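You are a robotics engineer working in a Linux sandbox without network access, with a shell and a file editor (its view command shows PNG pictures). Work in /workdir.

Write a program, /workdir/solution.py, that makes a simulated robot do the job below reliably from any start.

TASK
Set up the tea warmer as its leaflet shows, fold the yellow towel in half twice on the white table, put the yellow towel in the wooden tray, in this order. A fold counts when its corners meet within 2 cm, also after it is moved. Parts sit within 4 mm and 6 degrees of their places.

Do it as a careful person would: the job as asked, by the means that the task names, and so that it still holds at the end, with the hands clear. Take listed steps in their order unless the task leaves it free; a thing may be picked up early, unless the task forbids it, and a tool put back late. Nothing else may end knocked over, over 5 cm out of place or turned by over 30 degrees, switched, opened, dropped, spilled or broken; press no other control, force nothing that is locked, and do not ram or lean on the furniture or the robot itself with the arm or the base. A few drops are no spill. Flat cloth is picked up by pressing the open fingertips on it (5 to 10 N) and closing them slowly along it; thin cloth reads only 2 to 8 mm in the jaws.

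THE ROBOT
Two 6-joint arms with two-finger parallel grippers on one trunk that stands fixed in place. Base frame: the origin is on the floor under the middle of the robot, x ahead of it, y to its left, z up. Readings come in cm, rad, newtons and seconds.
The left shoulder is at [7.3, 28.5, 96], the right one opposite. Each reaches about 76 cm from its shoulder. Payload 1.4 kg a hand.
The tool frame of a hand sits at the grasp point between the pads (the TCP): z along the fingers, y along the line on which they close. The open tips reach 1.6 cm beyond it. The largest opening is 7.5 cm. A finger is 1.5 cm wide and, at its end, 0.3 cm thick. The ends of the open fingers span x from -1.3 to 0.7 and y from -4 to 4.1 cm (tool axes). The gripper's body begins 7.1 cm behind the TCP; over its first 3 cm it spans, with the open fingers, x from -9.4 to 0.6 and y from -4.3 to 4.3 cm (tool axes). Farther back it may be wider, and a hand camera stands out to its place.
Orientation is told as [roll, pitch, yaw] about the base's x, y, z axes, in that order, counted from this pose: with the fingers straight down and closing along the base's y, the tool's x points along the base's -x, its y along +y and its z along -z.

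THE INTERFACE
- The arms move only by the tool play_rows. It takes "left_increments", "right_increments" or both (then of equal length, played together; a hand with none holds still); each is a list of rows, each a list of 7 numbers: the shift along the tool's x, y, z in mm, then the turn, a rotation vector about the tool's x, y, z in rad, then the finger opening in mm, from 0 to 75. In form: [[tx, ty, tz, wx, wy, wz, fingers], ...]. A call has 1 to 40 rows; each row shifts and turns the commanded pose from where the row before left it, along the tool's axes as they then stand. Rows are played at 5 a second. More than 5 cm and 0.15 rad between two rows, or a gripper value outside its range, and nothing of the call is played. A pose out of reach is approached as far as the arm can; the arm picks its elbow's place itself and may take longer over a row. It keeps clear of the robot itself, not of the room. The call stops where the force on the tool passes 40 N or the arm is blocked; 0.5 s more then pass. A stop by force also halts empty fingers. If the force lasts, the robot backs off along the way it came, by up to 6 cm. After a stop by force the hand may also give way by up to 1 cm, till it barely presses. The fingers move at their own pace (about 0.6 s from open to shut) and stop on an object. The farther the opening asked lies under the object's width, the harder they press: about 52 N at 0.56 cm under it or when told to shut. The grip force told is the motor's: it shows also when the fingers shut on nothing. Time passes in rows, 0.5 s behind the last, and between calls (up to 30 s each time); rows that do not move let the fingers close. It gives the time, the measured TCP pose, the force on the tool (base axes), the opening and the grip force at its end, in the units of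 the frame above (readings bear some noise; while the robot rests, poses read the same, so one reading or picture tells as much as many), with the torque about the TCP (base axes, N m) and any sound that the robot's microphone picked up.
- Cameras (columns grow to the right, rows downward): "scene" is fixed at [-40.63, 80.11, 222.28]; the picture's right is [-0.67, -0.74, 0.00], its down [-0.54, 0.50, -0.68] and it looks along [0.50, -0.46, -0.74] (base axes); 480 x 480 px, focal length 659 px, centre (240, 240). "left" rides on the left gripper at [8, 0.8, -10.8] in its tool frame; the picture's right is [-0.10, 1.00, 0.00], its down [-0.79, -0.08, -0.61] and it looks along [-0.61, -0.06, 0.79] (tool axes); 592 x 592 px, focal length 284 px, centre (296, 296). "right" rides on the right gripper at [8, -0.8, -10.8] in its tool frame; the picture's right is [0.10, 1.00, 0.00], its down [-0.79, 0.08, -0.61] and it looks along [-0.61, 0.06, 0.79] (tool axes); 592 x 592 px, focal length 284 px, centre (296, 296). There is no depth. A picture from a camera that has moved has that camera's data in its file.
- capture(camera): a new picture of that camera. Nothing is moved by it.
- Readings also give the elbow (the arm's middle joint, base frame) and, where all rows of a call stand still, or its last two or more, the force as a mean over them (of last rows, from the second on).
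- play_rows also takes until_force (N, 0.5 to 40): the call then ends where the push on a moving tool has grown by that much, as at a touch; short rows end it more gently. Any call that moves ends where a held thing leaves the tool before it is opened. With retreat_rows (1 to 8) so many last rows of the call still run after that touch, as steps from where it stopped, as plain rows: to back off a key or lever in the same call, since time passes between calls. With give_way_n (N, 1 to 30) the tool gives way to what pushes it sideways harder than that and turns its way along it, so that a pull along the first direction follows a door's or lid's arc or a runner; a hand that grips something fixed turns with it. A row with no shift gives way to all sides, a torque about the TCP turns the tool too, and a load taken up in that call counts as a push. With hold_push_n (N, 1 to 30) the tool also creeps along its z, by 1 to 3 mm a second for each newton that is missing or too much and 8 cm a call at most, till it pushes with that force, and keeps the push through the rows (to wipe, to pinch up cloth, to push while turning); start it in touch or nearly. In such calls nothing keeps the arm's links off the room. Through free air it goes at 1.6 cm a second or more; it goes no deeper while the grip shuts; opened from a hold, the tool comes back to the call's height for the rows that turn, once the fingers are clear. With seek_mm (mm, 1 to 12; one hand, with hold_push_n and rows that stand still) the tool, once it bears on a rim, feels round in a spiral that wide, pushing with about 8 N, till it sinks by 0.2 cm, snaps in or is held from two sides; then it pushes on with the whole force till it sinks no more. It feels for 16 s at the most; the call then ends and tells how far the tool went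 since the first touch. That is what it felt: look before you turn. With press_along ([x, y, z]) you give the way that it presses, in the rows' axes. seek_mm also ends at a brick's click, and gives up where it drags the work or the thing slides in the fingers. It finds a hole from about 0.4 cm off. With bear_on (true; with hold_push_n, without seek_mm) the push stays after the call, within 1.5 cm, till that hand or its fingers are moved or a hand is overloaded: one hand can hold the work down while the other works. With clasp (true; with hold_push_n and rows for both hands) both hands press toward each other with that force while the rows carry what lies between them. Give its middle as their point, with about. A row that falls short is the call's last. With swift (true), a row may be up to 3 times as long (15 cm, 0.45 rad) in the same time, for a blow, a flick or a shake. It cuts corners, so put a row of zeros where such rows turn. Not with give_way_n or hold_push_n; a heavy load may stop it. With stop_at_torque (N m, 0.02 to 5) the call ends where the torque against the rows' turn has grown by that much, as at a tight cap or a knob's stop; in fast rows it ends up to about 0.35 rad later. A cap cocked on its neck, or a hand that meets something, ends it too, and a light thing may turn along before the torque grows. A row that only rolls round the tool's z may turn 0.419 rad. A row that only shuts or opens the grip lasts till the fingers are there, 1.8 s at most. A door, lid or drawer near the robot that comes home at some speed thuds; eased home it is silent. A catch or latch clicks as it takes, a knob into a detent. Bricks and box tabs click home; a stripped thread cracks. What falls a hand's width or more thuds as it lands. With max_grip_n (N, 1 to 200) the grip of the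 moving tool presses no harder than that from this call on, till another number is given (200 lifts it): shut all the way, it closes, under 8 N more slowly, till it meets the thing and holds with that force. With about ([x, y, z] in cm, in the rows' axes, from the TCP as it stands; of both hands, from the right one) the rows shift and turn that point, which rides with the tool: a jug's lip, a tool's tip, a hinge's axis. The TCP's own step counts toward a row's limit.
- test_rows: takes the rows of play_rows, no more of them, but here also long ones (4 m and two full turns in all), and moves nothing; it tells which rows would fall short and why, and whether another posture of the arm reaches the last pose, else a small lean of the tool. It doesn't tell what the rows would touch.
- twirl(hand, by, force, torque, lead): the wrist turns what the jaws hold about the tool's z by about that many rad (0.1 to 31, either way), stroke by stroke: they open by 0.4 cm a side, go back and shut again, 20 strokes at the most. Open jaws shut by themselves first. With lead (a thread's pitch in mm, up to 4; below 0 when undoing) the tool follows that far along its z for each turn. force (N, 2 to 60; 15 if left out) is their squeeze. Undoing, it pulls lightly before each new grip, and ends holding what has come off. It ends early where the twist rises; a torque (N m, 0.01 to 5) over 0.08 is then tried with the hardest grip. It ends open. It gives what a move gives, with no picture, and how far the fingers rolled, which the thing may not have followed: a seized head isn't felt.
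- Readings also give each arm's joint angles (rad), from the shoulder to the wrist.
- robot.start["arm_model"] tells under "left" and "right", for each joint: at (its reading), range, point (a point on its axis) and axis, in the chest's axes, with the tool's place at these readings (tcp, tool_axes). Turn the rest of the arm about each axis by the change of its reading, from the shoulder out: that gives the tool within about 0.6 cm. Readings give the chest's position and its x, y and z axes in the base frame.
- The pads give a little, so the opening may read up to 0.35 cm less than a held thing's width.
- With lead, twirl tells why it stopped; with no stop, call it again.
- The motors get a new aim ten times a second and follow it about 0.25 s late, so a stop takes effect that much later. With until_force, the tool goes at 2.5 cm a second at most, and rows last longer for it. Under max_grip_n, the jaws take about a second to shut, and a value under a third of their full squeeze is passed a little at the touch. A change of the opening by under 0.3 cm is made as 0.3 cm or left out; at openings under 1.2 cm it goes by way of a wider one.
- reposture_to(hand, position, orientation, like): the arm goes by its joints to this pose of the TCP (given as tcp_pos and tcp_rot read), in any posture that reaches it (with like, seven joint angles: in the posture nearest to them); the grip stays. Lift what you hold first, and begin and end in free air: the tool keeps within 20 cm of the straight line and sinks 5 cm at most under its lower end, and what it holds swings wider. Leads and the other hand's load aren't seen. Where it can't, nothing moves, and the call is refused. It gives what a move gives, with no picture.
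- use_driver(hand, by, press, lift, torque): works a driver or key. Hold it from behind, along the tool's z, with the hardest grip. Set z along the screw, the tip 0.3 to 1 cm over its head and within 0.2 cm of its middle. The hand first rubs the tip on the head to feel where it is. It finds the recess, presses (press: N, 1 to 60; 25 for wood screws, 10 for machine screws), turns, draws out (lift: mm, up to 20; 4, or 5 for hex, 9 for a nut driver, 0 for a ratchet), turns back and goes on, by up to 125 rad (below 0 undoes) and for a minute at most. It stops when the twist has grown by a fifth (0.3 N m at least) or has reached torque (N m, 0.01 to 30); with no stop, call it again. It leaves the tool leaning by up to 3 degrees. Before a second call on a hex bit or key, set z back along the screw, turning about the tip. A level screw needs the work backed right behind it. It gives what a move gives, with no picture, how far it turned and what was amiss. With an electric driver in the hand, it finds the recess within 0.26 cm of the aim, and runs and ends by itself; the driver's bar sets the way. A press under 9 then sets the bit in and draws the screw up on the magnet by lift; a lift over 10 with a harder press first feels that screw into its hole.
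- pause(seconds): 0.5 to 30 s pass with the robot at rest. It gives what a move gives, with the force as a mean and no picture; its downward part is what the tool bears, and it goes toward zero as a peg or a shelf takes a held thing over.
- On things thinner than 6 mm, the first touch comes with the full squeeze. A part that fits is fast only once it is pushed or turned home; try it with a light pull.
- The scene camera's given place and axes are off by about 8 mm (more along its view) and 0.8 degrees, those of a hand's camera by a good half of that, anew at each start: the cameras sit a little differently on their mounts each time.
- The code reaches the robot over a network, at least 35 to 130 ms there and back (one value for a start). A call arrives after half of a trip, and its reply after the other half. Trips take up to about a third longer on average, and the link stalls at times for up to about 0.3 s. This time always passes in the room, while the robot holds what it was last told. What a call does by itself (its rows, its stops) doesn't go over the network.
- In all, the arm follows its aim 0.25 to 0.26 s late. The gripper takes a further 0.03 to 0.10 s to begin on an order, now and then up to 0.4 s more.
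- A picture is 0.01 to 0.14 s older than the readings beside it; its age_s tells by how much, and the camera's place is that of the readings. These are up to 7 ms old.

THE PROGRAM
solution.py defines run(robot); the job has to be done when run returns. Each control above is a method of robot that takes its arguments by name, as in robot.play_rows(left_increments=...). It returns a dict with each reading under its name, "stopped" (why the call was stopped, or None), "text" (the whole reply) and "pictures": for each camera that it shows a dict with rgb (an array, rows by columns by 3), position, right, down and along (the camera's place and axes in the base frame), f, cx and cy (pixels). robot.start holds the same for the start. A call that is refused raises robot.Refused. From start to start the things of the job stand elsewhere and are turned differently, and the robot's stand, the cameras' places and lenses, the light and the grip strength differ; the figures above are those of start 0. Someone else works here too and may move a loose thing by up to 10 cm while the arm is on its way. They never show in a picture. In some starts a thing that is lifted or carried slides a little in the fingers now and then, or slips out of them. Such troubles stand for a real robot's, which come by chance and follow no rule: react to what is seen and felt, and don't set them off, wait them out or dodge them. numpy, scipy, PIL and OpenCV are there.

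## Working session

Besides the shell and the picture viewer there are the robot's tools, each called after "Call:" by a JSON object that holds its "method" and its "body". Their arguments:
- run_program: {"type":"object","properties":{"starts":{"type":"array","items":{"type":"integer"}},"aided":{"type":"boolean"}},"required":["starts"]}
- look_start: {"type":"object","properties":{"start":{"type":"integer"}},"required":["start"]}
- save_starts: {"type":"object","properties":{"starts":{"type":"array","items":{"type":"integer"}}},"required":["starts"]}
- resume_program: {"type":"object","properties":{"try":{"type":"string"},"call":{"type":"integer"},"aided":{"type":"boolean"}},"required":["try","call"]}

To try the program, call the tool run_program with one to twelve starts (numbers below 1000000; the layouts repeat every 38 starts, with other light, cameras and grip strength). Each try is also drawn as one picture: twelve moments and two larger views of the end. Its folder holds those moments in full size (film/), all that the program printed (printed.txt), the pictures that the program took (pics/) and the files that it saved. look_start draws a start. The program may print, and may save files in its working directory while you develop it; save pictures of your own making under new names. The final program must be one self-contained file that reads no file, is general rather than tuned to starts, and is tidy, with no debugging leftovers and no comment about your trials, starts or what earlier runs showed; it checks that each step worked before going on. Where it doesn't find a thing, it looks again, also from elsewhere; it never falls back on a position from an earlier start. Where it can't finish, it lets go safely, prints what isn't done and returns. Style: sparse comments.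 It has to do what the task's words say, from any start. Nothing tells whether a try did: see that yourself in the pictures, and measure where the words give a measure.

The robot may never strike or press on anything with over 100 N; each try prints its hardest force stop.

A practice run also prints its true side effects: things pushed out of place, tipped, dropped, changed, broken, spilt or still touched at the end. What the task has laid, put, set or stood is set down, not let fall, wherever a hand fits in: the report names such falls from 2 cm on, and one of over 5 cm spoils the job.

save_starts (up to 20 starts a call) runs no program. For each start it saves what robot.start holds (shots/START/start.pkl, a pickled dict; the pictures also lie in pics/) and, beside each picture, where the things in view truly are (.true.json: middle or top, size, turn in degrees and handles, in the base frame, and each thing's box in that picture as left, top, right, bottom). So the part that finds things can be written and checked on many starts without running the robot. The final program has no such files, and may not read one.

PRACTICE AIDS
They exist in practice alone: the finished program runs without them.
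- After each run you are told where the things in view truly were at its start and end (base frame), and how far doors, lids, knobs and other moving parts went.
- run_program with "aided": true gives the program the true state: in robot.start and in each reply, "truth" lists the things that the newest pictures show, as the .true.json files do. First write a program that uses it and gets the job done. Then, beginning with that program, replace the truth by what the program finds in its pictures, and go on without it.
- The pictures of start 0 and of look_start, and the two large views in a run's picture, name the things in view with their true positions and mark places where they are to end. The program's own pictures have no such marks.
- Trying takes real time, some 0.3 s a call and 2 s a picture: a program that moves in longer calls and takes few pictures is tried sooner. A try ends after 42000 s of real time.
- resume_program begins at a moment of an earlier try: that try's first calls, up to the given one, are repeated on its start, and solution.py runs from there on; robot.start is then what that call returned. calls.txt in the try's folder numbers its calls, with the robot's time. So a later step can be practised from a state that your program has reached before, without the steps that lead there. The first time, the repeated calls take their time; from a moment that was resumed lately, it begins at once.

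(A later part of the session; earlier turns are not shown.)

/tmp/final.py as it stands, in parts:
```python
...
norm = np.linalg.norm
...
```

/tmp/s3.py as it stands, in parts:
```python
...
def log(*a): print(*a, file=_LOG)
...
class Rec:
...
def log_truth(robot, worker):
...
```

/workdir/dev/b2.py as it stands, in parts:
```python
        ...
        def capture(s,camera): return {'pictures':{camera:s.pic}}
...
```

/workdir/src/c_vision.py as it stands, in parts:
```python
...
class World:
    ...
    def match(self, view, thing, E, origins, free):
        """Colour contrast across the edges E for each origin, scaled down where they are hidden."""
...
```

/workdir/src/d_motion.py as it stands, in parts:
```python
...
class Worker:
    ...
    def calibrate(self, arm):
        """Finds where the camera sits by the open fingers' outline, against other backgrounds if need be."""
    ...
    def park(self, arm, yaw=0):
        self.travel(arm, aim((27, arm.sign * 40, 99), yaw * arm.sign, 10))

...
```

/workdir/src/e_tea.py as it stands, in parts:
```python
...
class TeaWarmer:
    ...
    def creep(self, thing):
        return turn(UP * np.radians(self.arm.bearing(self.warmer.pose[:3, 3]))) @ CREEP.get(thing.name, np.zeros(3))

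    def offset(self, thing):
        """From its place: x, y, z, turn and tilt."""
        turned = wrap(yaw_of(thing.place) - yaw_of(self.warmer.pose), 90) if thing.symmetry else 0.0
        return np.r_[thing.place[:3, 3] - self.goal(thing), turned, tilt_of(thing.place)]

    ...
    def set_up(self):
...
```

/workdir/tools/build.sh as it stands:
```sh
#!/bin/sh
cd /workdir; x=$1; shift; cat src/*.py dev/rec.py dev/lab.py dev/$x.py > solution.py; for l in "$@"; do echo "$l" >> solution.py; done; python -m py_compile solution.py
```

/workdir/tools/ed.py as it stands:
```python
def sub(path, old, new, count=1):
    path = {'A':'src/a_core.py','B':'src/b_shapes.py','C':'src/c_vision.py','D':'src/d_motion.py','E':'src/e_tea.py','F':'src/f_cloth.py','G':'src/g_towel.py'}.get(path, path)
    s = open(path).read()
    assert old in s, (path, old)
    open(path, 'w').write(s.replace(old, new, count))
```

```bash
cd /workdir && for d in runs/09[678]_* runs/10[23]_*; do awk -v d=${d#runs/} '/^== step/{s=$3} s=="tealight" && /hover/{h=$0} s=="tealight" && /   down/{q=$0} s=="tealight" && /PLACED/{p=$0} s=="tealight" && /^TRUTH/{print d,h,q,p,$0; exit}' $d/dev.txt; done | sed 's/  */ /g; s/_start/\//; s/PLACED tealight/P/; s/TRUTH teali//; s/None//; s/000000000*[0-9]//; s/ 0\. / /g' | cut -c1-170; sed -n '/tealight\|warmer/,+3p' src/b_shapes.py | cut -c1-200 | head -50
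```

```text
096/45 hover [-0.01 -0.04 0.78 0.42] down [0.11 0.06 0.13 0.29] drop 0.1  P [ 0.14 0.08 -0.02 0.39] :0.1,0.1,0.0
096/55 hover [ 0.04 -0.04 0.73 0.16] down [ 0.03 -0.15 0.33 0.27] drop 0.1  P [ 0.07 -0.05 -0.01 0.39] :0.1,-0.1,0.0
096/56 hover [-0.03 0.01 0.64 0.12] down [ 0.11 0.03 -0.02 0.19] drop 0.0  P [ 0.08 0.04 -0.05 0.24] :0.0,0.0,0.0
096/57 hover [-0.01 -0.02 0.64 0.14] down [-0.09 0.1 0.14 0.2 ] drop 0.2  P [-0.09 0.1 0.02 0.28] :-0.1,0.1,0.0
096/58 hover [0.06 0.02 0.85 0.03] down [0.03 0.02 0.06 0.08] drop 0.1  P [-0.02 0.05 0. 0.38] :0.0,0.0,0.0
096/60 hover [-0.04 0.05 0.73 0.04] down [ 0.03 -0.06 0.08 0.09] drop 0.0  P [ 0.05 -0.06 0.02 0.36] :0.1,-0.1,0.0
096/62 hover [0.08 0.05 0.87 0.12] down [-0. 0.04 0.22 0.22] drop 0.2  P [-0.02 0.04 -0. 0.22] :0.0,0.0,0.0
096/65 hover [ 0.07 -0.02 0.76 0.37] down [ 0.01 0.06 -0.02 0.14] drop 0.0  P [-0.12 0.05 -0. 0.33] :-0.1,0.0,0.0
096/66 hover [0.08 0.04 0.71 0.12] down [ 0.07 0.04 -0.02 0.34] drop 0.0  P [ 0.05 0.1 -0.12 0.18] :0.0,0.1,0.0
096/67 hover [-0.06 -0.02 0.68 0.21] down [ 0.04 -0.04 0.01 0.26] drop 0.0  P [ 0.03 -0.01 -0.03 0.29] :0.0,0.0,0.0
096/68 hover [-0.08 0.04 0.53 0.25] down [ 0.17 0.09 -0.05 0.57] drop 0.0  P [ 0.11 0.1 -0.04 0.09] :0.1,0.1,0.0
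096/71 hover [ 0.01 -0.03 0.77 0.18] down [ 0.01 0.07 -0.02 0.28] drop 0.0  P [-0.03 0.08 -0. 0.07] :0.0,0.1,0.0
097/38 hover [-0.04 0.03 0.92 0.09] down [-0.1 0.05 0.15 0.45] drop 0.1  P [-0.02 0.08 -0.03 0.22] :-0.1,0.1,0.0
097/42 hover [ 0.01 -0.08 0.68 0.25] down [ 0.07 -0.07 0.21 0.22] drop 0.1  P [ 0.05 -0.06 -0.06 0.16] :0.0,-0.1,0.0
097/44 hover [0.03 0.04 0.74 0.16] down [0.11 0.03 0.29 0.38] drop 0.2  P [ 0.03 0.05 -0.04 0.36] :0.0,0.0,0.0
097/63 hover [0.03 0.05 0.78 0.17] down [-0.03 -0.03 -0.04 0.16] drop 0.0  P [-0.09 -0.02 -0.02 0.35] :-0.1,0.0,0.0
097/64 hover [-0. -0. 0.69 0.28] down [ 0.04 -0.04 0.21 0.03] drop 0.1  P [-0.03 -0.05 -0.02 0.28] :-0.1,-0.1,0.0
097/73 hover [-0. 0.04 0.85 0.21] down [ 0.18 -0. 0.39 0.35] drop 0.2  P [ 0.03 -0.01 -0.04 0.19] :0.0,0.0,0.0
097/74 hover [ 0.07 -0.05 0.9 0.22] down [ 0.08 -0.02 0.14 0.22] drop 0.2  P [ 0.07 -0.03 -0.01 0.25] :0.1,0.0,0.0
097/75 hover [0.01 0.02 0.77 0.1 ] down [0.27 0.06 0.39 0.71] drop 0.1  P [0.21 0.09 0.25 5.16] :0.2,0.1,0.2 t7
097/84 hover [-0.05 0.06 0.79 0.3 ] down [0.04 0.09 0.2 0.14] drop 0.3  P [0.05 0.09 0.02 0.41] :0.1,0.1,0.0
097/90 hover [-0. 0.03 0.68 0.18] down [0.12 0.05 0.25 0.17] drop 0.1  P [ 0.12 0.06 -0.06 0.26] :0.1,0.0,0.0
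097/93 hover [ 0.03 -0.05 0.63 0.17] down [ 0.1 -0.02 -0.05 0.16] drop 0.0  P [-0. -0.05 -0.04 0.12] :0.0,-0.1,0.0
097/96 hover [-0.01 0.03 0.97 0.25] down [ 0.04 -0.05 -0.06 0.18] drop 0.0  P [-0.05 -0.06 -0.05 0.16] :-0.1,-0.1,0.0
098/76 hover [-0.08 0.05 0.53 0.25] down [0.24 0.1 0.49 0.6 ] drop 0.1  P [ 0.01 -0.05 -0.05 0.24] :0.0,-0.1,0.0
098/77 hover [ 0.07 -0.03 0.75 0.16] down [ 0.04 -0. -0.01 0.08] drop 0.0  P [-0.02 0.01 -0.01 0.31] :0.0,0.0,0.0
098/78 hover [-0.19 -0.08 0.52 0.18] down [ 0.07 -0.1 0.24 0.29] drop 0.1  P [-0.02 -0.08 0. 0.25] :0.0,-0.1,0.0
098/79 hover [ 0.08 -0.04 0.72 0.13] down [ 0.06 -0.05 0.16 0.29] drop 0.0  P [ -0.06 -0.02 0.05] :0.0,-0.1,0.0
098/80 hover [-0.06 -0.05 0.59 0.22] down [ 0.06 -0.02 0.26 0.12] drop 0.1  P [ 0.01 -0.02 0.01 0.22] :0.0,0.0,0.0
098/81 hover [ 0.03 -0.02 0.75 0.14] down [-0.01 -0.02 0.13 0.23] drop 0.1  P [ -0.01 0.05 0.3 ] :0.0,0.0,0.0
098/83 hover [-0.06 0.04 0.62 0.46] down [-0.06 0.03 -0. 0.6 ] drop 0.1  P [-0.06 0.05 -0.03 0.28] :-0.1,0.0,0.0
098/85 hover [ 0.01 -0.02 0.76 0.06] down [-0.07 -0.02 0.21 0.24] drop 0.1  P [-0.04 -0.03 0.01 0.15] :0.0,0.0,0.0
098/86 hover [0.05 0.07 0.93 0.48] down [ 0.02 -0.05 0.02 0.31] drop 0.0  P [-0.01 -0.02 -0.01 0.27] :-0.1,0.0,0.0
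098/87 hover [ 0.03 -0.03 0.71 0.17] down [-0.02 -0.03 0.13 0.24] drop 0.1  P [-0. -0.01 -0.04 0.38] :0.0,0.0,0.0
098/88 hover [-0.04 0.03 0.76 0.25] down [ 0.06 0.03 -0. 0.27] drop 0.0  P [ 0.08 0.04 -0.05 0.02] :0.0,0.0,0.0
098/89 hover [0.02 0.07 0.61 0.32] down [-0.06 0.02 -0.01 0.19] drop 0.0  P [-0.12 0.03 0. 0.14] :-0.1,0.0,0.0
102/102 hover [-0.03 0.06 0.66 0.13] down [-0.01 0.05 0.1 0.14] drop 0.1  P [-0.02 0.07 -0.06 0.44] :-0.1,0.1,0.0
102/105 hover [0.05 0.05 0.79 0.11] down [ 0.11 -0.05 0.06 0.26] drop 0.0  P [ 0.08 -0.04 -0.02 0.2 ] :0.1,-0.1,0.0
102/108 hover [-0.01 -0.16 0.88 0.14] down [-0. 0.05 0.24 0.1 ] drop 0.3  P [0.09 0.05 0. 0.52] :0.1,0.0,0.0
102/111 hover [0.03 0.01 0.74 0.26] down [-0.02 0.11 -0.01 0.38] drop 0.0  P [-0.05 0.11 -0.01 0.44] :-0.1,0.1,0.0
102/114 hover [0.03 0.04 0.75 0.13] down [ 0.1 -0.06 0.11 0.82] drop 0.0  P [ 0.04 -0.05 -0.05 0.24] :0.0,-0.1,0.0
102/117 hover [ 0.05 -0.02 0.76 0.24] down [ 0.02 -0.01 -0.05 0.16] drop 0.0  P [-0.06 -0. -0.01 0.26] :-0.1,0.0,0.0
102/120 hover [0.04 0.08 0.79 0.22] down [-0.14 0.03 0.33 0.54] drop 0.2  P [-0.06 0.03 -0. 0.42] :-0.1,0.0,0.0
102/123 hover [ 0.08 -0.04 0.9 0.07] down [ 0.09 -0.02 0.17 0.21] drop 0.1  P [ 0.05 -0.03 -0.01 0.31] :0.0,0.0,0.0
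102/126 hover [-0.09 0.01 0.62 0.44] down [0.26 0.13 0.37 0.87] drop 0.1  P [0.25 0.15 0.26 5.39] :0.2,0.1,0.2 t8
102/129 hover [ 0.03 -0.08 0.79 0.07] down [ 0.06 -0.13 0.14 0.18] drop 0.1  P [-0.02 -0.11 -0.01 0.39] :0.0,-0.1,0.0
102/132 hover [ 0.01 -0.04 0.79 0.11] down [0.02 0.01 0.11 0.13] drop 0.1  P [ 0.02 0.03 -0.01 0.17] :0.0,0.0,0.0
102/135 hover [0.03 0.04 0.66 0.08] down [ 0.08 -0.05 -0.03 0.22] drop 0.0  P [ 0.09 -0.04 -0.08 0.5 ] :0.0,0.0,0.0
103/111 hover [0.07 0.06 0.68 0.19] down [0.07 0.13 0.13 0.54] drop 0.1  P [ 0.06 0.13 -0.02 0.37] :0.0,0.1,0.0
103/123 hover [0.02 0.09 0.87 0.27] down [ 0.07 -0.02 0.11 0.42] drop 0.1  P [ 0.1 -0.01 0.01 0.42] :0.1,0.0,0.0
103/129 hover [-0. -0.04 0.76 0.13] down [0.02 0.11 0.09] drop 0.1  P [0.01 0.02 0. 0.43] :0.0,0.0,0.0
103/135 hover [-0.02 -0.06 0.7 0.31] down [0.1 0.03 0.29 0.17] drop 0.1  P [ 0.1 0.03 -0.08 0.46] :0.0,0.0,0.0
103/138 hover [0.02 0.04 0.87 0.18] down [0.1 0.09 0.03 0.17] drop 0.0  P [0.07 0.1 0.04 0.4 ] :0.1,0.1,0.0
103/141 hover [-0.02 -0.09 0.59 0.12] down [ 0.04 -0.01 0.11 0.25] drop 0.0  P [ 0.02 -0. -0.03 0.3 ] :0.0,0.0,0.0
103/144 hover [ 0.05 -0.06 0.66 0.27] down [-0.02 0.06 -0.05 0.12] drop 0.0  P [-0.07 0.05 -0.05 0.08] :-0.1,0.0,0.0
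103/147 hover [-0.05 0.02 0.69 0.14] down [-0. 0.05 -0.06 0.42] drop 0.0  P [-0.08 0.03 0.02 0.23] :-0.1,0.0,0.0
103/150 hover [-0. 0.09 0.78 0.19] down [0.18 0.05 0.37 0.28] drop 0.1  P [ 0.08 -0.07 -0.05 0.18] :0.0,-0.1,0.0
103/153 hover [0.01 0.08 0.57 0.26] down [-0.06 -0.01 0.22 0.16] drop 0.1  P [-0.07 -0.01 -0.03 0.48] :-0.1,0.0,0.0
103/156 hover [ 0.04 -0.02 0.75 0.19] down [ 0.1 -0.02 -0.11 0.16] drop 0.0  P [ 0.02 -0.03 -0.1 0.2 ] :-0.1,-0.1,0.0
103/159 hover [ 0.03 -0.08 0.79 0.27] down [-0.09 -0.1 0.32 0.48] drop 0.2  P [-0.04 -0.07 -0.02 0.28] :-0.1,-0.1,0.0
        Thing('warmer', 'green', [lathe([(0, 0), (5.9, 0), (6.19, 0.25), (6.2, 4.8), (6.13, 5), (5.59, 5)])],
              [lathe([(5.59, 5), (5.59, 0.6), (2.36, 0.6), (2.36, 1), (2.11, 1), (2.11, 0.6), (0, 0.6)])],
              [rim[~notches(rim[:, :3], 0.3)], *notch_sides], 90, notches),
        Thing('grate', 'black', [lathe([(1.6, 0), (2.32, 0), (2.32, 1.15), (1.6, 1.15), (1.6, 0), (1.61, 0)]),
        Thing('tealight', 'yellow', [], [lathe([(0, 0), (1.9, 0), (1.9, 1.6), (0, 1.6)])], [ring(1.82, 1.56, YELLOW)]),
        Thing('ball', 'olive', [lathe(ball)]),
        Thing('ginger', 'yellow', [lathe([(0, 0), (0.9, 0), (1.07, 0.5), (1.06, 1.1), (0.88, 1.6), (0, 1.6)])]),
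        Thing('infuser', 'grey', [],
```

```bash
cd /workdir && cat > /tmp/pl.py <<'EOF'
import glob,re,numpy as np,collections
np.set_printoptions(precision=2,suppress=True,linewidth=200)
D=collections.defaultdict(list); Dn=collections.defaultdict(list)
for d in sorted(glob.glob('/workdir/runs/09[678]_*')+glob.glob('/workdir/runs/10[23]_*')):
    step=None
    for l in open(d+'/dev.txt'):
        if l.startswith('== step'): step=l.split()[-1]
        if l.startswith('STATE'): step='end'
        m=re.match(r'\s+PLACED (\w+) \[(.*?)\]',l)
        if m: v=np.array(m[2].split(),float); D[m[1],step].append([np.hypot(*v[:2]),abs(v[2]),abs(v[3]),v[4]])
        m=re.match(r'\s+down \[(.*?)\] drop (\S+)',l)
        if m: v=np.array(m[1].split(),float); Dn[step].append([np.hypot(*v[:2]),v[2]-float(m[2]),abs(v[3]),float(m[2])])
for k,v in D.items():
    v=np.sort(np.array(v),axis=0); print(k,len(v),'xy',v[-4:,0],'z',v[-4:,1],'yaw',v[-4:,2],'tilt',v[-4:,3])
for k,v in Dn.items():
    v=np.sort(np.array(v),axis=0); print('down',k,len(v),'xy',v[-5:,0],'z-drop',v[-5:,1],'yaw',v[-3:,2],'drop',v[-3:,3])
EOF
python /tmp/pl.py; ls dev/
```

```text
('tealight', 'tealight') 60 xy [0.15 0.16 0.23 0.29] z [0.1  0.12 0.25 0.26] yaw [0. 0. 0. 0.] tilt [0.5  0.52 5.16 5.39]
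('grate', 'grate') 60 xy [0.14 0.15 0.15 0.18] z [0.05 0.06 0.06 0.06] yaw [0.34 0.43 0.44 0.45] tilt [0.61 0.62 0.65 0.68]
('teapot', 'teapot') 59 xy [0.23 0.25 0.26 0.26] z [0.05 0.05 0.05 0.07] yaw [1.57 1.61 2.03 2.86] tilt [0.5  0.55 0.57 0.64]
('teapot', 'ginger') 59 xy [0.23 0.24 0.24 0.32] z [0.06 0.06 0.06 0.07] yaw [1.47 1.5  2.24 2.42] tilt [0.39 0.4  0.42 0.43]
('infuser', 'infuser') 58 xy [0.29 0.3  0.3  0.31] z [0.24 0.24 0.24 0.3 ] yaw [0. 0. 0. 0.] tilt [0.6  0.6  0.63 0.64]
('infuser', 'ball') 58 xy [0.33 0.33 0.35 0.41] z [0.16 0.17 0.22 0.24] yaw [0. 0. 0. 0.] tilt [0.56 0.59 0.59 0.74]
('lid', 'lid') 58 xy [0.2  0.21 0.22 0.35] z [0.12 0.13 0.14 0.16] yaw [0. 0. 0. 0.] tilt [1.18 1.24 1.85 4.53]
('teapot', 'end') 56 xy [0.28 0.49 1.12 1.12] z [0.05 0.06 0.07 0.08] yaw [ 7.11 10.93 11.38 11.88] tilt [0.5  0.5  0.54 0.59]
('lid', 'end') 53 xy [0.25 0.33 0.35 0.4 ] z [0.13 0.13 0.14 0.15] yaw [0. 0. 0. 0.] tilt [0.51 0.53 0.92 1.08]
down tealight 61 xy [0.19 0.25 0.26 0.28 0.29] z-drop [0.23 0.27 0.27 0.29 0.39] yaw [0. 0. 0.] drop [0.2 0.3 0.3]
down grate 74 xy [0.23 0.23 0.24 0.32 0.35] z-drop [0.72 0.73 0.75 0.77 0.77] yaw [0.36 0.37 0.5 ] drop [0. 0. 0.]
down teapot 63 xy [0.22 0.24 0.24 0.25 0.29] z-drop [0.17 0.19 0.19 0.19 0.2 ] yaw [0.43 0.55 0.72] drop [0. 0. 0.]
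down ginger 59 xy [0.22 0.22 0.23 0.25 0.34] z-drop [0.2  0.23 0.24 0.31 0.36] yaw [0. 0. 0.] drop [6.1 6.2 6.2]
down infuser 67 xy [0.34 0.42 0.48 0.53 1.19] z-drop [0.7  0.71 0.75 1.34 5.59] yaw [0. 0. 0.] drop [0.9 1.  1. ]
down ball 59 xy [0.19 0.19 0.21 0.35 3.54] z-drop [0.29 0.32 0.32 0.34 2.09] yaw [0. 0. 0.] drop [5.1 5.1 5.2]
down lid 67 xy [0.21 0.21 0.27 0.3  0.3 ] z-drop [0.27 0.31 0.52 1.16 1.2 ] yaw [0. 0. 0.] drop [0. 0. 0.]
a1.pkl
a1.py
a2.pkl
a2.py
a3.pkl
a3.py
a4.py
acc.pkl
b1.py
b2.py
c1.py
c2.py
cal_072_start0.pkl
cal_072_start14.pkl
cal_072_start15.pkl
cal_072_start21.pkl
call_068_start3.pkl
call_068_start34.pkl
call_069_start0.pkl
call_069_start14.pkl
call_069_start15.pkl
call_069_start19.pkl
call_069_start21.pkl
call_069_start8.pkl
f1.py
f2.py
f_cloth_041.txt
fall64.pkl
fc.pkl
fit0.py
g1.py
g2.py
g3.py
g4.py
g5.py
g6.py
g7.py
g_towel_027.txt
g_towel_030.txt
g_towel_033.txt
g_towel_034.txt
g_towel_035.txt
g_towel_041.txt
g_towel_044.txt
g_towel_055.txt
g_towel_056.txt
g_towel_060.txt
g_towel_065.txt
lab.py
left_102_start135.pkl
lib0.py
nom.pkl
oh
rec.py
sol_058.txt
src_071
src_074
src_082
src_086
src_091
src_092
src_095
src_098
src_fall
starts.txt
t1.py
t2.py
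t3.py
t4.py
v1.txt
v2.txt
v3.txt
v4.txt
v5.txt
v6.txt
x1.py
x10.py
x11.py
x12.py
x13.py
x14.py
x15.py
x16.py
x17.py
x18.py
x2.py
x20.py
x21.py
x22.py
x23.py
x24.py
x3.py
x4.py
x5.py
x6.py
x7.py
x8.py
x9.py
x_simple.py
y1.py
y10.py
y11.py
y2.py
y3.py
y3l.py
y4.py
y5.py
y6.py
y7.py
y8.py
y9.py
```

```bash
cd /workdir && grep -E 'PLACED lid .* (4\.53|1\.85|1\.24)\]' runs/09[678]_*/dev.txt runs/10[23]_*/dev.txt; f=$(grep -lE 'PLACED lid .* 4\.53\]' runs/09[678]_*/dev.txt runs/10[23]_*/dev.txt); sed -n '/== step lid/,/STATE/p' $f | grep -vE '^  #|met ' | cut -c1-200; grep -E 'PLACED' $f | tail -2; cat dev/x23.py dev/x24.py | cut -c1-200; grep -n "def clearance" -A22 src/c_vision.py
```

```text
runs/096_start45/dev.txt:   PLACED lid [0.1  0.05 0.08 0.   1.85]
runs/096_start55/dev.txt:   PLACED lid [ 0.21 -0.01  0.01  0.    4.53]
runs/096_start57/dev.txt:   PLACED lid [0.1  0.12 0.09 0.   1.24]
== step lid
   plan lid 9.78 [-20.   0.  15.] 
   travel right [ 33.86 -53.62  84.21] -20 height 94.8 miss [-0.11 -0.01 -0.13]
   at grip [-0.03  0.1   0.03]
   gripped 2.07
   SLIPPED lid [-15.43 -28.89   1.72   0.     0.9 ]
   travel right [ 36. -36.  99.] 0 height 100.4 miss [-0.23 -0.11  0.34]
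     cand lid [ 33.8 -55.   74. ] 0.88 1.0
   plan lid 9.78 [-20.   0.  15.] 
   travel right [ 32.91 -54.87  84.18] -20 height 98.8 miss [ 0.1   0.5  -0.56]
   at grip [0.06 0.08 0.01]
   gripped 2.1
   travel right [ 48.95 -24.45  94.55] 0 height 94.6 miss [ 0.12 -0.09 -0.27]
     wide lid 0.57 0.67
   hover [ 0.04 -0.23  2.69  0.    8.78]
     wide warmer 0.44 0.76
   hover [-0.03 -0.02  1.29  0.    0.14]
   down [-0.09 -0.04  1.2   0.    0.51] drop 0.0 stopped in row 5 (right hand): the force on the tool changed by as much as was asked; the commanded pose now lies on the row's line, as far along as th
   hover [-0.02 -0.08  1.69  0.    0.69]
   hover [ 0.06 -0.07  1.11  0.    0.49]
   down [ 0.   -0.09  1.16  0.    0.41] drop 0.0 stopped in row 5 (right hand): the force on the tool changed by as much as was asked; the commanded pose now lies on the row's line, as far along as th
   hover [-0.01  0.16  1.55  0.    1.  ]
   hover [-0.01  0.19  1.35  0.    0.99]
     wide lid 0.59 0.63
   hover [-0.11 -0.04  1.1   0.    0.68]
   hover [-0.05  0.04  1.    0.    0.69]
     wide lid 0.59 0.77
   down [-0.01  0.12  0.31  0.    5.43] drop 0.0 None
     wide warmer 0.42 0.6
   hover [-0.05  0.07  0.22  0.    1.47]
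     wide lid 0.52 0.56
     wide warmer 0.33 0.6
   down [0.02 0.   0.1  0.   0.14] drop 0.0 None
   travel right [ 47.87 -23.89 100.  ] 0 height 100.0 miss [-0.04  0.1   0.26]
     wide lid 0.57 0.65
! unseen lid
   travel right [ 48.38 -23.32 100.1 ] -30 height 100.1 miss [ 0.07  0.06 -0.13]
   PLACED lid [ 0.21 -0.01  0.01  0.    4.53]
! not seated lid
   plan lid 9.83 [ 0.  0. 15.] 
   travel right [ 49.43 -24.34  97.88] 0 height 100.3 miss [ 0.08 -0.1   0.35]
     wide warmer 0.44 0.55
     wide warmer 0.23 0.6
     wide lid 0.46 0.45
     doubt {'warmer': np.float64(0.22), 'grate': np.float64(0.88), 'teapot': np.float64(0.76), 'lid': np.float64(0.29)}
     wide warmer 0.31 0.51
     wide lid 0.23 0.21
   LOST lid [ 49.29 -24.32] None
   travel right [ 36. -36.  99.] 0 height 99.0 miss [-0.19  0.05 -0.23]
   travel right [ 28. -42.  97.] -10 height 99.0 miss [-0.09 -0.02  0.04]
   travel right [ 30. -22.  96.] 15 height 96.8 miss [ 0.2  -0.06 -0.33]
   travel right [ 44. -46.  96.] -20 height 96.4 miss [0.14 0.13 0.07]
   travel right [ 27. -58.  96.] -25 height 96.0 miss [0.17 0.05 0.07]
   travel right [ 44. -22.  96.] 20 height 96.0 miss [-0.15 -0.14  0.05]
     wide teapot 0.33 0.46
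   travel right [ 24. -28.  95.] 0 height 95.9 miss [-0.01 -0.    0.13]
   travel right [28. -6. 95.] 30 height 95.0 miss [-0.31  0.08 -0.07]
   travel right [ 42. -60.  94.] -35 height 95.1 miss [ 0.08  0.11 -0.19]
   travel right [42. -6. 94.] 35 height 94.2 miss [ 0.03  0.06 -0.12]
   travel right [ 36. -36.  95.] 0 height 95.0 miss [-0.06 -0.07  0.2 ]
   travel right [ 28. -42.  93.] -10 height 94.6 miss [ 0.04 -0.11 -0.22]
   travel right [ 30. -22.  92.] 15 height 93.3 miss [-0.04  0.24  0.08]
   travel right [ 44. -46.  92.] -20 height 92.0 miss [-0.07 -0.12  0.5 ]
   travel right [ 27. -58.  92.] -25 height 92.0 miss [-0.05 -0.03 -0.28]
   travel right [ 44. -22.  92.] 20 height 92.3 miss [-0.18  0.16 -0.17]
     wide teapot 0.38 0.42
   travel right [ 24. -28.  91.] 0 height 92.0 miss [ 0.38 -0.12 -0.08]
   travel right [28. -6. 91.] 30 height 91.2 miss [-0.12 -0.14 -0.  ]
   travel right [ 42. -60.  90.] -35 height 91.0 miss [-0.13  0.23 -0.27]
   travel right [42. -6. 90.] 35 height 90.3 miss [-0.39 -0.19 -0.27]
Traceback (most recent call last):
  File "solution.py", line 2091, in run
    steps[0][1]()
    ~~~~~~~~~~~^^
  File "solution.py", line 1344, in set_up
    self.place(self.things[name])
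    ~~~~~~~~~~^^^^^^^^^^^^^^^^^^^
  File "solution.py", line 1309, in place
    self.survey()
    ~~~~~~~~~~~^^
  File "solution.py", line 1095, in survey
    raise Failed('cannot find the ' + ', '.join(thing.name for thing in self.missing()))
<run_path>.Failed: cannot find the lid

   travel left [27. 40. 99.] 0 height 99.0 miss [ 0.13 -0.13  0.07]
   travel right [ 27. -40.  99.] 0 height 99.0 miss [ 0.04 -0.41 -0.03]
   PLACED infuser [0.28 0.03 0.11 0.   0.33]
   PLACED lid [ 0.21 -0.01  0.01  0.    4.53]
def run(robot):
    robot = Rec(robot)
    try:
        w = load_state(robot, STATE); t = Towel(w); t.corners = w.corners; unkeep(t, w)
        arm = w.left; arm.opening = 0.0; C = t.corners
        forward, across = unit(C[1] + C[2] - C[0] - C[3]), unit(C[1] - C[2])
        pt = tip_of(arm)[:2] + 4 * across + 4 * forward
        plan = t.see(arm, 0.5); T0 = arm.pose; total = 0
        for step, up in STEPS_:
            total += step
            w.follow({arm: [shifted(arm.pose, np.r_[0, 0, up])] * bool(up) + [shifted(T0, np.r_[forward * total, up])] + [shifted(T0, np.r_[forward * total, 0])] * bool(up)}, 0.5)
            before, plan = plan, t.see(arm, 0.5)
            m = before.match(plan, pt, turned(grid((-2, 2.5), (-2, 2.5), .25), bearing_of(forward)), pt, 0, BY_PATTERN)
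            log('RESULT adv', step, up, ((arm.pose - T0)[:2, 3] @ forward).round(2), 'drag', ((m[0] - pt) @ forward).round(2), round(m[2], 2), (truth_of(t)[0][:, :2] @ forward).round(1))
        tip = tip_of(arm)[:2] + 0.2 * forward; yaw = bearing_of(forward) + 90
        t.carry({arm: [sidelong(on_table(tip, z), yaw, 20, 15) for z in (2.1, 1.5)]}, 1.0)
        t.let_go([arm], forward, 4.5)
        result(t, 'released')
    except Exception:
        log(traceback.format_exc()); print(traceback.format_exc()[-100:])
_run = run
def run(robot):
    _run(Rec(robot))
195:    def clearance(self, poses, opening, skip=(), held=None, fingers=COARSE_FINGER):
196-        """For each pose of a hand, how far it and what it holds stay from the parts."""
197-        clouds = [both_fingers(fingers, opening), HAND_BODY] + ([apply(held.pose, held.tree.data[::5])] if held else [])
198-        slack = np.concatenate([np.full(len(cloud), s) for cloud, s in zip(clouds, (0.1, 0.6, 0.2))])
199-        T = np.array(poses)
200-        X = np.vstack(clouds) @ T[:, :3, :3].transpose(0, 2, 1) + T[:, None, :3, 3]
201-        room = np.where(slack > 0.5, X[..., 2] - TABLE - 1, 3.0)
202-        for thing in self.known():
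203-            if thing.holder is None and thing not in skip:
204-                Y = apply(inv(thing.pose), X)
205-                near = (Y[..., 2] < thing.height + 3) & (norm(Y[..., :2], axis=2) < thing.radius + 3)
206-                distance = thing.tree.query(Y[near], distance_upper_bound=3.6)[0]
207-                room[near] = np.minimum(room[near], distance - np.broadcast_to(slack, near.shape)[near])
208-        return room.min(1)
209-
210-    def snapshot(self):
211-        return self.cov.copy(), [arm.errors.copy() for arm in self.arms], [thing.pose for thing in self.things.values()]
212-
213-    def restore(self, snapshot):
214-        self.cov = snapshot[0].copy()
215-        for arm, errors in zip(self.arms, snapshot[1]):
216-            arm.errors = errors.copy()
217-        for thing, T in zip(self.things.values(), snapshot[2]):
```

```bash
cd /workdir && cat > /tmp/e4.py <<'EOF'
import sys; sys.path.insert(0,'/workdir/tools')
from ed import sub
sub('E','''# part and their distance from its axis; spare opening, grip force and the hand's best lean.
Step = namedtuple('Step', 'base seat width tip back spare force lean')
STEPS = {
    'tealight': Step('warmer', 0.6, 3.8, 0.65, 0.0, 1.4, 14, 15),
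    'grate': Step('warmer', 4.2, 4.64, 0.25, 0.0, 1.2, 35, 15),
    'teapot': Step('warmer', 5.38, 1.2, 5.5, 6.1, 2.0, 200, 28),
    'ginger': Step('teapot', 0.5, 2.14, 0.8, 0.0, 1.4, 10, 18),
    'infuser': Step('teapot', 3.0, 6.4, 5.25, 0.0, 1.1, 20, 15),
    'ball': Step('infuser', 0.15, 3.2, 1.05, 0.0, 1.3, 7, 18),
    'lid': Step('infuser', 5.2, 2.24, 2.5, 0.0, 1.6, 25, 15),
}''','''# part and their distance from its axis; spare opening, grip force, the hand's best lean, and how far off it may be let go.
Step = namedtuple('Step', 'base seat width tip back spare force lean miss')
STEPS = {
    'tealight': Step('warmer', 0.6, 3.8, 0.65, 0.0, 1.4, 14, 15, 0.16),
    'grate': Step('warmer', 4.2, 4.64, 0.25, 0.0, 1.2, 35, 15, 0.22),
    'teapot': Step('warmer', 5.38, 1.2, 5.5, 6.1, 2.0, 200, 28, 0.22),
    'ginger': Step('teapot', 0.5, 2.14, 0.8, 0.0, 1.4, 10, 18, 0.8),
    'infuser': Step('teapot', 3.0, 6.4, 5.25, 0.0, 1.1, 20, 15, 0.3),
    'ball': Step('infuser', 0.15, 3.2, 1.05, 0.0, 1.3, 7, 18, 0.8),
    'lid': Step('infuser', 5.2, 2.24, 2.5, 0.0, 1.6, 25, 15, 0.22),
}''')
sub('E','(drop or norm((offset[:3] + self.creep(thing))[:2]) < 0.22):','norm((offset[:3] + self.creep(thing))[:2]) < step.miss:')
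sub('E','''        slant, seen = 5, False
''','''        slant, tilt, seen = 5, 3, False
''')
sub('E',"self.things['infuser'].covered, yaws, slant = True, (30, 0, -30, 50), 38","self.things['infuser'].covered, yaws, slant, tilt = True, (30, 0, -30, 50), 38, 5.5")
sub('E','offset[4] < 5.5:','offset[4] < tilt:')
EOF
python /tmp/e4.py; cat > dev/x25.py <<'EOF'
_sits = TeaWarmer.sits; _done = set()
def sits(self, thing, *a):
    ok = _sits(self, thing, *a)
    if ok and thing is self.placed[-1] and thing.name not in _done and thing.name in AGAIN:
        _done.add(thing.name); self.things['infuser'].covered = False; log_truth(self.worker.robot, self.worker); return False
    return ok
TeaWarmer.sits = sits
AGAIN = ('tealight', 'grate', 'teapot', 'infuser', 'lid')
def run(robot):
    robot = Rec(robot); w = Worker(robot); tea = TeaWarmer(w)
    try:
        for arm in w.arms: w.calibrate(arm)
        w.park(w.left); tea.set_up(); robot.capture(camera='scene'); log_truth(robot, w)
    except Exception:
        log(traceback.format_exc()); print(traceback.format_exc()[-100:])
EOF
tools/build.sh x25
```

```text
(no output)
```

Call:
{"method": "run_program", "body": {"starts": [159,105,200,201], "aided": true}}

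```text
start 159: the program ran to its end; ended at 415 s after 393 calls; force stops 0; side effects: none; picture: runs/109_start159/film.png
truly, at the start (base frame, cm): green tea warmer middle [54.0, -29.5, 76.5], turned -45.0 degrees; tealight middle [40.4, -34.7, 74.8], turned -84.0 degrees; cross grate middle [37.4, -41.7, 74.6], turned -49.0 degrees; green teapot middle [53.9, -52.0, 78.4], turned 180.0 degrees; ginger piece middle [41.1, -42.0, 74.8], turned -104.0 degrees; steel infuser middle [53.3, -40.9, 77.0], turned -92.0 degrees; blooming tea ball middle [36.7, -24.9, 76.0], turned -88.0 degrees; green teapot lid middle [52.3, -63.1, 75.9], turned 96.0 degrees; yellow towel middle [51.5, -2.1, 74.1], its own corners [[35.4, 16.2, 74.2], [36.6, -20.0, 74.3], [66.7, -19.9, 74.1], [65.5, 16.4, 74.1]], 100% lying open; white table top [56.5, -13.0, 74.0], turned -90.0 degrees; towel tray top [46.8, 27.5, 74.5], turned 0.0 degrees; little dish middle [36.7, -24.9, 74.6], turned -88.0 degrees; wooden tray middle [46.8, 27.5, 75.2], turned 0.0 degrees; gingerbread roof middle [31.5, -85.5, 75.2], turned 0.0 degrees; lower tree half middle [45.5, -81.1, 78.7], turned -90.0 degrees; gingerbread fence middle [40.5, -85.5, 76.9], turned -90.0 degrees
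truly, at the end (base frame, cm): green tea warmer middle [54.0, -29.5, 76.5], turned -45.0 degrees; tealight middle [53.9, -29.6, 75.4], turned -65.0 degrees; cross grate middle [53.8, -29.5, 78.8], turned -45.0 degrees; green teapot middle [54.1, -29.7, 83.8], turned -103.0 degrees; steel infuser middle [54.1, -29.6, 85.4], turned -20.0 degrees; blooming tea ball middle [53.7, -29.6, 84.4], turned -88.0 degrees; green teapot lid middle [54.0, -29.6, 89.6], turned 115.0 degrees; yellow towel middle [51.5, -2.1, 74.1], its own corners [[35.4, 16.2, 74.2], [36.6, -20.0, 74.3], [66.7, -19.9, 74.1], [65.5, 16.4, 74.1]], 100% lying open; white table top [56.5, -13.0, 74.0], turned -90.0 degrees; towel tray top [46.8, 27.5, 74.5], turned 0.0 degrees; little dish middle [36.7, -24.9, 74.6], turned -88.0 degrees; wooden tray middle [46.8, 27.5, 75.2], turned 0.0 degrees

start 105: the program ran to its end; ended at 421 s after 406 calls; force stops 0; side effects: none; picture: runs/109_start105/film.png
truly, at the start (base frame, cm): green tea warmer middle [54.0, -29.5, 76.5], turned -45.0 degrees; tealight middle [42.4, -33.3, 74.8], turned -89.0 degrees; cross grate middle [37.3, -46.4, 74.6], turned -50.0 degrees; green teapot middle [53.1, -51.0, 78.4], turned -179.0 degrees; ginger piece middle [35.5, -33.1, 74.8], turned -79.0 degrees; steel infuser middle [53.0, -40.5, 77.0], turned -90.0 degrees; blooming tea ball middle [39.5, -25.6, 76.0], turned -80.0 degrees; green teapot lid middle [44.0, -62.5, 75.9], turned 76.0 degrees; yellow towel middle [51.5, -2.1, 74.1], its own corners [[35.4, 16.2, 74.2], [36.6, -20.0, 74.3], [66.7, -19.9, 74.1], [65.5, 16.4, 74.1]], 100% lying open; white table top [56.5, -13.0, 74.0], turned -90.0 degrees; towel tray top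 [50.3, 27.9, 74.5], turned 3.0 degrees; little dish middle [39.5, -25.6, 74.6], turned -80.0 degrees; wooden tray middle [50.3, 27.9, 75.2], turned 3.0 degrees; gingerbread roof middle [31.5, -85.5, 75.2], turned 0.0 degrees; lower tree half middle [45.5, -81.1, 78.7], turned -90.0 degrees; gingerbread fence middle [40.5, -85.5, 76.9], turned -90.0 degrees
truly, at the end (base frame, cm): green tea warmer middle [54.0, -29.5, 76.5], turned -45.0 degrees; tealight middle [54.0, -29.5, 75.4], turned -109.0 degrees; cross grate middle [53.9, -29.6, 78.8], turned -45.0 degrees; green teapot middle [54.1, -29.6, 83.8], turned -135.0 degrees; ginger piece middle [54.1, -29.4, 80.7], turned -79.0 degrees; steel infuser middle [53.9, -29.5, 85.4], turned -167.0 degrees; blooming tea ball middle [53.8, -29.6, 84.4], turned -81.0 degrees; green teapot lid middle [53.9, -29.5, 89.6], turned 96.0 degrees; yellow towel middle [51.5, -2.1, 74.1], its own corners [[35.4, 16.2, 74.2], [36.6, -20.0, 74.3], [66.7, -19.9, 74.1], [65.5, 16.4, 74.1]], 100% lying open; white table top [56.5, -13.0, 74.0], turned -90.0 degrees; towel tray top [50.3, 27.9, 74.5], turned 3.0 degrees; little dish middle [39.5, -25.6, 74.6], turned -80.0 degrees; wooden tray middle [50.3, 27.9, 75.2], turned 3.0 degrees

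start 200: the program ran to its end; ended at 258 s after 237 calls; force stops 0; side effects: none; picture: runs/109_start200/film.png
truly, at the start (base frame, cm): green tea warmer middle [54.0, -34.5, 76.5], turned -45.0 degrees; tealight middle [52.3, -66.4, 74.8], turned -24.0 degrees; cross grate middle [37.8, -47.4, 74.6], turned -47.0 degrees; green teapot middle [53.9, -57.0, 78.4], turned 180.0 degrees; ginger piece middle [35.3, -41.1, 74.8], turned -75.0 degrees; steel infuser middle [53.0, -45.5, 77.0], turned -90.0 degrees; blooming tea ball middle [39.6, -29.0, 76.0], turned -98.0 degrees; green teapot lid middle [35.9, -65.1, 75.9], turned 93.0 degrees; yellow towel middle [51.5, -7.1, 74.1], its own corners [[35.4, 11.2, 74.2], [36.6, -25.0, 74.3], [66.7, -24.9, 74.1], [65.5, 11.4, 74.1]], 100% lying open; white table top [56.5, -18.0, 74.0], turned -90.0 degrees; towel tray top [49.3, 23.6, 74.5], turned -1.0 degrees; little dish middle [39.6, -29.0, 74.6], turned -98.0 degrees; wooden tray middle [49.3, 23.6, 75.2], turned -1.0 degrees
truly, at the end (base frame, cm): green tea warmer middle [54.0, -34.5, 76.5], turned -45.0 degrees; cross grate middle [54.0, -34.5, 78.8], turned -45.0 degrees; green teapot middle [53.8, -34.6, 83.8], turned -135.0 degrees; ginger piece middle [54.1, -34.4, 80.7], turned -65.0 degrees; steel infuser middle [54.0, -34.7, 85.4], turned -151.0 degrees; blooming tea ball middle [39.6, -29.0, 76.0], turned -98.0 degrees; green teapot lid middle [35.9, -65.1, 75.9], turned 93.0 degrees; yellow towel middle [51.5, -7.1, 74.1], its own corners [[35.4, 11.2, 74.2], [36.6, -25.0, 74.3], [66.7, -24.9, 74.1], [65.5, 11.4, 74.1]], 100% lying open; white table top [56.5, -18.0, 74.0], turned -90.0 degrees; towel tray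 top [49.3, 23.6, 74.5], turned -1.0 degrees; little dish middle [39.6, -29.0, 74.6], turned -98.0 degrees; teapot leaflet middle [73.9, -48.0, 85.4], turned -90.0 degrees; wooden tray middle [49.3, 23.6, 75.2], turned -1.0 degrees
   raise Failed('no room to grip the ' + thing.name)
<run_path>.Failed: no room to grip the infuser

start 201: the program ran to its end; ended at 52 s after 47 calls; force stops 0; side effects: none; picture: runs/109_start201/film.png
truly, at the start (base frame, cm): green tea warmer middle [44.0, -19.5, 76.5], turned -45.0 degrees; tealight middle [37.9, -31.7, 74.8], turned -74.0 degrees; cross grate middle [27.9, -30.7, 74.6], turned -36.0 degrees; green teapot middle [43.2, -45.3, 78.4], turned -175.0 degrees; ginger piece middle [24.6, -0.9, 74.8], turned 162.0 degrees; steel infuser middle [49.0, -32.6, 77.0], turned -64.0 degrees; blooming tea ball middle [26.6, -15.7, 76.0], turned -91.0 degrees; green teapot lid middle [26.5, -48.2, 75.9], turned -22.0 degrees; yellow towel middle [41.5, 7.9, 74.1], its own corners [[25.4, 26.2, 74.2], [26.6, -10.0, 74.3], [56.7, -9.9, 74.1], [55.5, 26.4, 74.1]], 100% lying open; white table top [46.5, -3.0, 74.0], turned -90.0 degrees; towel tray top [41.5, 38.5, 74.5], turned 0.0 degrees; lower tree half middle [35.5, -71.1, 78.7], turned -90.0 degrees; gingerbread fence middle [30.5, -75.5, 76.9], turned -90.0 degrees; gingerbread roof middle [21.5, -75.5, 75.2], turned 0.0 degrees; gingerbread wall middle [40.5, -75.5, 78.4], turned -90.0 degrees; little dish middle [26.6, -15.7, 74.6], turned -91.0 degrees
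truly, at the end (base frame, cm): green tea warmer middle [44.0, -19.5, 76.5], turned -45.0 degrees; tealight middle [43.9, -19.5, 75.4], turned -65.0 degrees; cross grate middle [27.9, -30.7, 74.6], turned -36.0 degrees; green teapot middle [43.2, -45.3, 78.4], turned -175.0 degrees; ginger piece middle [24.6, -0.9, 74.8], turned 162.0 degrees; steel infuser middle [49.0, -32.6, 77.0], turned -64.0 degrees; blooming tea ball middle [26.6, -15.7, 76.0], turned -91.0 degrees; green teapot lid middle [26.5, -48.2, 75.9], turned -22.0 degrees; yellow towel middle [41.5, 7.9, 74.1], its own corners [[25.4, 26.2, 74.2], [26.6, -10.0, 74.3], [56.7, -9.9, 74.1], [55.5, 26.4, 74.1]], 100% lying open; white table top [46.5, -3.0, 74.0], turned -90.0 degrees; towel tray top [41.5, 38.5, 74.5], turned 0.0 degrees; little dish middle [26.6, -15.7, 74.6], turned -91.0 degrees; teapot leaflet middle [63.9, -33.0, 85.4], turned -90.0 degrees; wooden tray middle [41.5, 38.5, 75.2], turned 0.0 degrees
  raise Failed('no room to grip the ' + thing.name)
<run_path>.Failed: no room to grip the tealight
```

```bash
cd /workdir; for d in runs/109_*; do echo $d; grep -E '^== |   plan|^!|Failed|Error|LOST|SLIPP|^TRUTH|  down' $d/dev.txt | sed 's/^TRUTH.*| \([^|]*\)$/T \1/; s/stopped in.*/STOP/' | tr '\n' ';' | sed 's/  */ /g; s/== step/\n/g' | cut -c1-420; echo; done
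```

```text
runs/109_start105

 tealight; plan tealight 9.86 [ 0. 0. 15.] ; down [ 0.15 -0.03 0.12 0. 0.2 ] drop 0.0 None;TRUTH teali:0.1,0.0,0.0;! not seated tealight; plan tealight 3.76 [20. 0. 15.] ; down [ 0.14 -0.08 0.4 0. 0.26] drop 0.1 None; down [-0.03 -0.04 0.14 0. 0.32] drop 0.1 None;TRUTH teali:0.0,0.0,0.0;
 grate; plan grate 9.76 [-4.18 0.49 15. ] ; down [0.05 0. 0.13 0.12 0.45] drop 0.0 None;T grate:0.0,0.0,-0.0 y0;! not seated grate; plan grate 9.9 [ 0.42 0.32 15. ] ; down [-0.04 -0.07 0.73 0.2 0.24] drop 0.0 None; down [ 0. -0.07 -0.03 -0.13 0.41] drop 0.0 None;T grate:-0.1,-0.1,-0.0 y0;
 teapot; plan teapot 12.32 [ 0.87 45.22 30. ] {np.int64(1): np.float64(0.9677280878524775), np.int64(2): np.float64(0.9833123680817313)}; down [-0.09 0.16 0.09 -0.21 0.28] drop 0.0 None;T teapo:0.0,0.2,-0.0 y1;! not seated teapot; plan teapot 12.29 [46.1 45.34 30. ] {np.int64(1): np.float64(0.9851834689582771), np.int64(2): np.float64(1.0012847773746467)}; down [ 0.04 -0.03 0.04 -0.27 0.18] drop 0.0 None;T teapo:0.1,
 ginger; plan ginger 9.76 [ 0. 0. 20.] ; down [0.07 0.05 5.21 0. 3.44] drop 5.1 None;T ginge:0.1,0.1,0.0;
 infuser; plan infuser 7.48 [80. 0. 35.] ; down [0.45 0.1 0.86 0. 0.67] drop 0.30000000000000004 None; down [0.32 0.01 0.87 0. 0.68] drop 0.30000000000000004 None;T infus:0.2,0.1,0.0;! not seated infuser; plan infuser 3.85 [ 0. 0. 25.] ; down [0.01 0.19 0.75 0. 0.51] drop 0.5 None;T infus:0.3,0.1,0.0;
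 ball; plan ball 5.15 [ 0. 0. 20.] ; down [ 0. -0.1 4.64 0. 0.39] drop 4.9 None;T ball:0.0,0.0,0.3 t1;
 lid; plan lid 9.81 [-20. 0. 15.] ;T lid:0.0,0.0,0.2 t2;T lid:-0.3,0.0,0.4 t3; down [-0.08 -0.06 0.11 0. 0.15] drop 0.0 None;T lid:-0.1,0.0,0.1;! not seated lid; plan lid 9.64 [ 0. 0. 20.] ; down [-0.02 -0.07 0.06 0. 0.53] drop 0.0 None;T lid:-0.1,0.0,0.1;T lid:-0.1,0.0,0.1;

runs/109_start159

 tealight; plan tealight 9.26 [-40. 0. 15.] ; down [ 0.08 -0.12 0.32 0. 0.22] drop 0.1 None;TRUTH teali:0.0,-0.1,0.0;! not seated tealight; plan tealight 3.6 [20. 0. 15.] ; down [-0.03 -0.06 -0.02 0. 0.5 ] drop 0.1 None;TRUTH teali:-0.1,-0.1,0.0;
 grate; plan grate 9.8 [-3.98 0.36 15. ] ; down [0.26 0.16 0.73 0.09 0.38] drop 0.0 None; down [ 0.04 -0.06 -0.02 0.01 0.28] drop 0.0 None;T grate:-0.1,-0.1,-0.0 y0;! not seated grate; plan grate 9.9 [ 0.27 0.3 15. ] ; down [ 0.29 -0.03 0.68 -0.19 1.23] drop 0.0 None; down [-0.05 0.02 0.02 0.09 0.52] drop 0.0 None;T grate:-0.2,0.0,-0.0 y0;
 teapot; plan teapot 16.87 [ 0.31 45.16 30. ] {np.int64(1): 2.5, np.int64(2): 2.5}; down [0.16 0.07 0.07 0.33 0.25] drop 0.0 None; down [-0.02 0.16 0.18 -0. 0.48] drop 0.0 None;T teapo:-0.2,0.0,-0.0 y1;! not seated teapot; plan teapot 16.79 [45.89 44.82 30. ] {np.int64(0): 2.5, np.int64(1): 2.5}; down [ 0.07 0.16 0.07 -0.02 0.49] drop 0.0 None;T teapo:0.0,0.0,-0.0 y10;
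 ginger; plan ginger 9.59 [-20. 0. 20.] ; down [0.05 0.04 5.02 0. 1.22] drop 4.9 None;T ginge:0.2,0.0,0.0;
 infuser; plan infuser 7.6 [-50. 0. 15.] ; down [0.15 0.12 0.97 0. 0.33] drop 0.6 None;T infus:0.0,0.0,0.0;! not seated infuser; plan infuser 5.21 [-20. 0. 15.] ; down [ 0.07 -0. 0.05 0. 0.06] drop 0.0 None;T infus:0.1,-0.1,0.0;
 ball; plan ball 5.01 [ 0. 0. 20.] ; down [0.14 0.01 5.27 0. 0.28] drop 4.9 None;T ball:-0.3,-0.1,0.3 t1;
 lid; plan lid 9.55 [-20. 0. 20.] ; down [0.06 0.07 0.15 0. 0.52] drop 0.0 None;T lid:0.1,0.0,0.1;! not seated lid; plan lid 9.89 [ 0. 0. 15.] ; down [-0.01 -0.04 0.1 0. 0.34] drop 0.0 None;T lid:0.0,-0.1,0.1;T lid:0.0,-0.1,0.1;

runs/109_start200

 tealight; plan tealight 3.79 [ 0. 0. 35.] ; down [-0.03 -0. 0.38 0. 0.07] drop 0.30000000000000004 None;TRUTH teali:0.0,0.1,0.0;! not seated tealight; plan tealight 3.33 [-10. -10. 15.] ; down [0. 0.02 0.23 0. 0.47] drop 0.1 None;TRUTH teali:0.0,0.0,0.0;
 grate; plan grate 9.7 [-1.34 0.63 15. ] ; down [ 0.02 0.01 -0.03 -0.04 0.25] drop 0.0 None;T grate:-0.1,0.0,-0.0 y0;! not seated grate; plan grate 9.83 [ 0.52 0.69 15. ] ; down [ 0.1 -0.01 -0. 0.16 0.26] drop 0.0 None;T grate:0.0,0.0,-0.0 y0;
 teapot; plan teapot 11.63 [ 0.69 45.68 30. ] {np.int64(1): np.float64(0.7640656802177336), np.int64(2): np.float64(0.7751797421305133)}; down [-0.07 0.05 0.11 -0.16 0.3 ] drop 0.0 None;T teapo:0.0,0.0,-0.0 y0;! not seated teapot; plan teapot 11.61 [45.43 45.24 30. ] {np.int64(1): np.float64(0.7688461395055366), np.int64(2): np.float64(0.7885344581299955)}; down [-0.12 0.01 0.06 -0.06 0.18] drop 0.0 None;T teapo:-0.1
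 ginger; plan ginger 9.73 [-10. 0. 20.] ; down [0.08 0.08 5.33 0. 2.45] drop 5.1 None;T ginge:0.1,0.1,0.0;
 infuser; plan infuser 7.22 [60. 0. 45.] ; down [ 0.21 -0.05 0.57 0. 0.35] drop 0.5 None;T infus:0.0,-0.2,0.0;! not seated infuser; plan infuser -0.46 [-30. -40. 20.] ; plan infuser -0.64 [-30. -60. 25.] ; plan infuser -0.64 [-10. -40. 20.] ; plan infuser -0.68 [-40. -40. 20.] ; plan infuser -0.72 [-10. -60. 25.] ; plan infuser -0.75 [-30. -60. 30.] ; plan infuser -0.8 [-40. -60. 25.] ; plan infuser -0.8 [-20. -40. 2

runs/109_start201

 tealight; plan tealight 9.83 [ 0. 10. 15.] ; down [-0. 0.09 0.17 0. 0.11] drop 0.1 None;TRUTH teali:-0.1,0.0,0.0;! not seated tealight; plan tealight -0.41 [-50. -90. 10.] ; plan tealight -0.43 [-40. -90. 10.] ; plan tealight -0.48 [-60. -90. 5.] ; plan tealight -0.48 [-50. -90. 15.] ; plan tealight -0.49 [-50. -90. 5.] ; plan tealight -0.5 [-30. -90. 10.] ; plan tealight -0.5 [-60. -90. 10.] ; plan tealight -0.51 [
```

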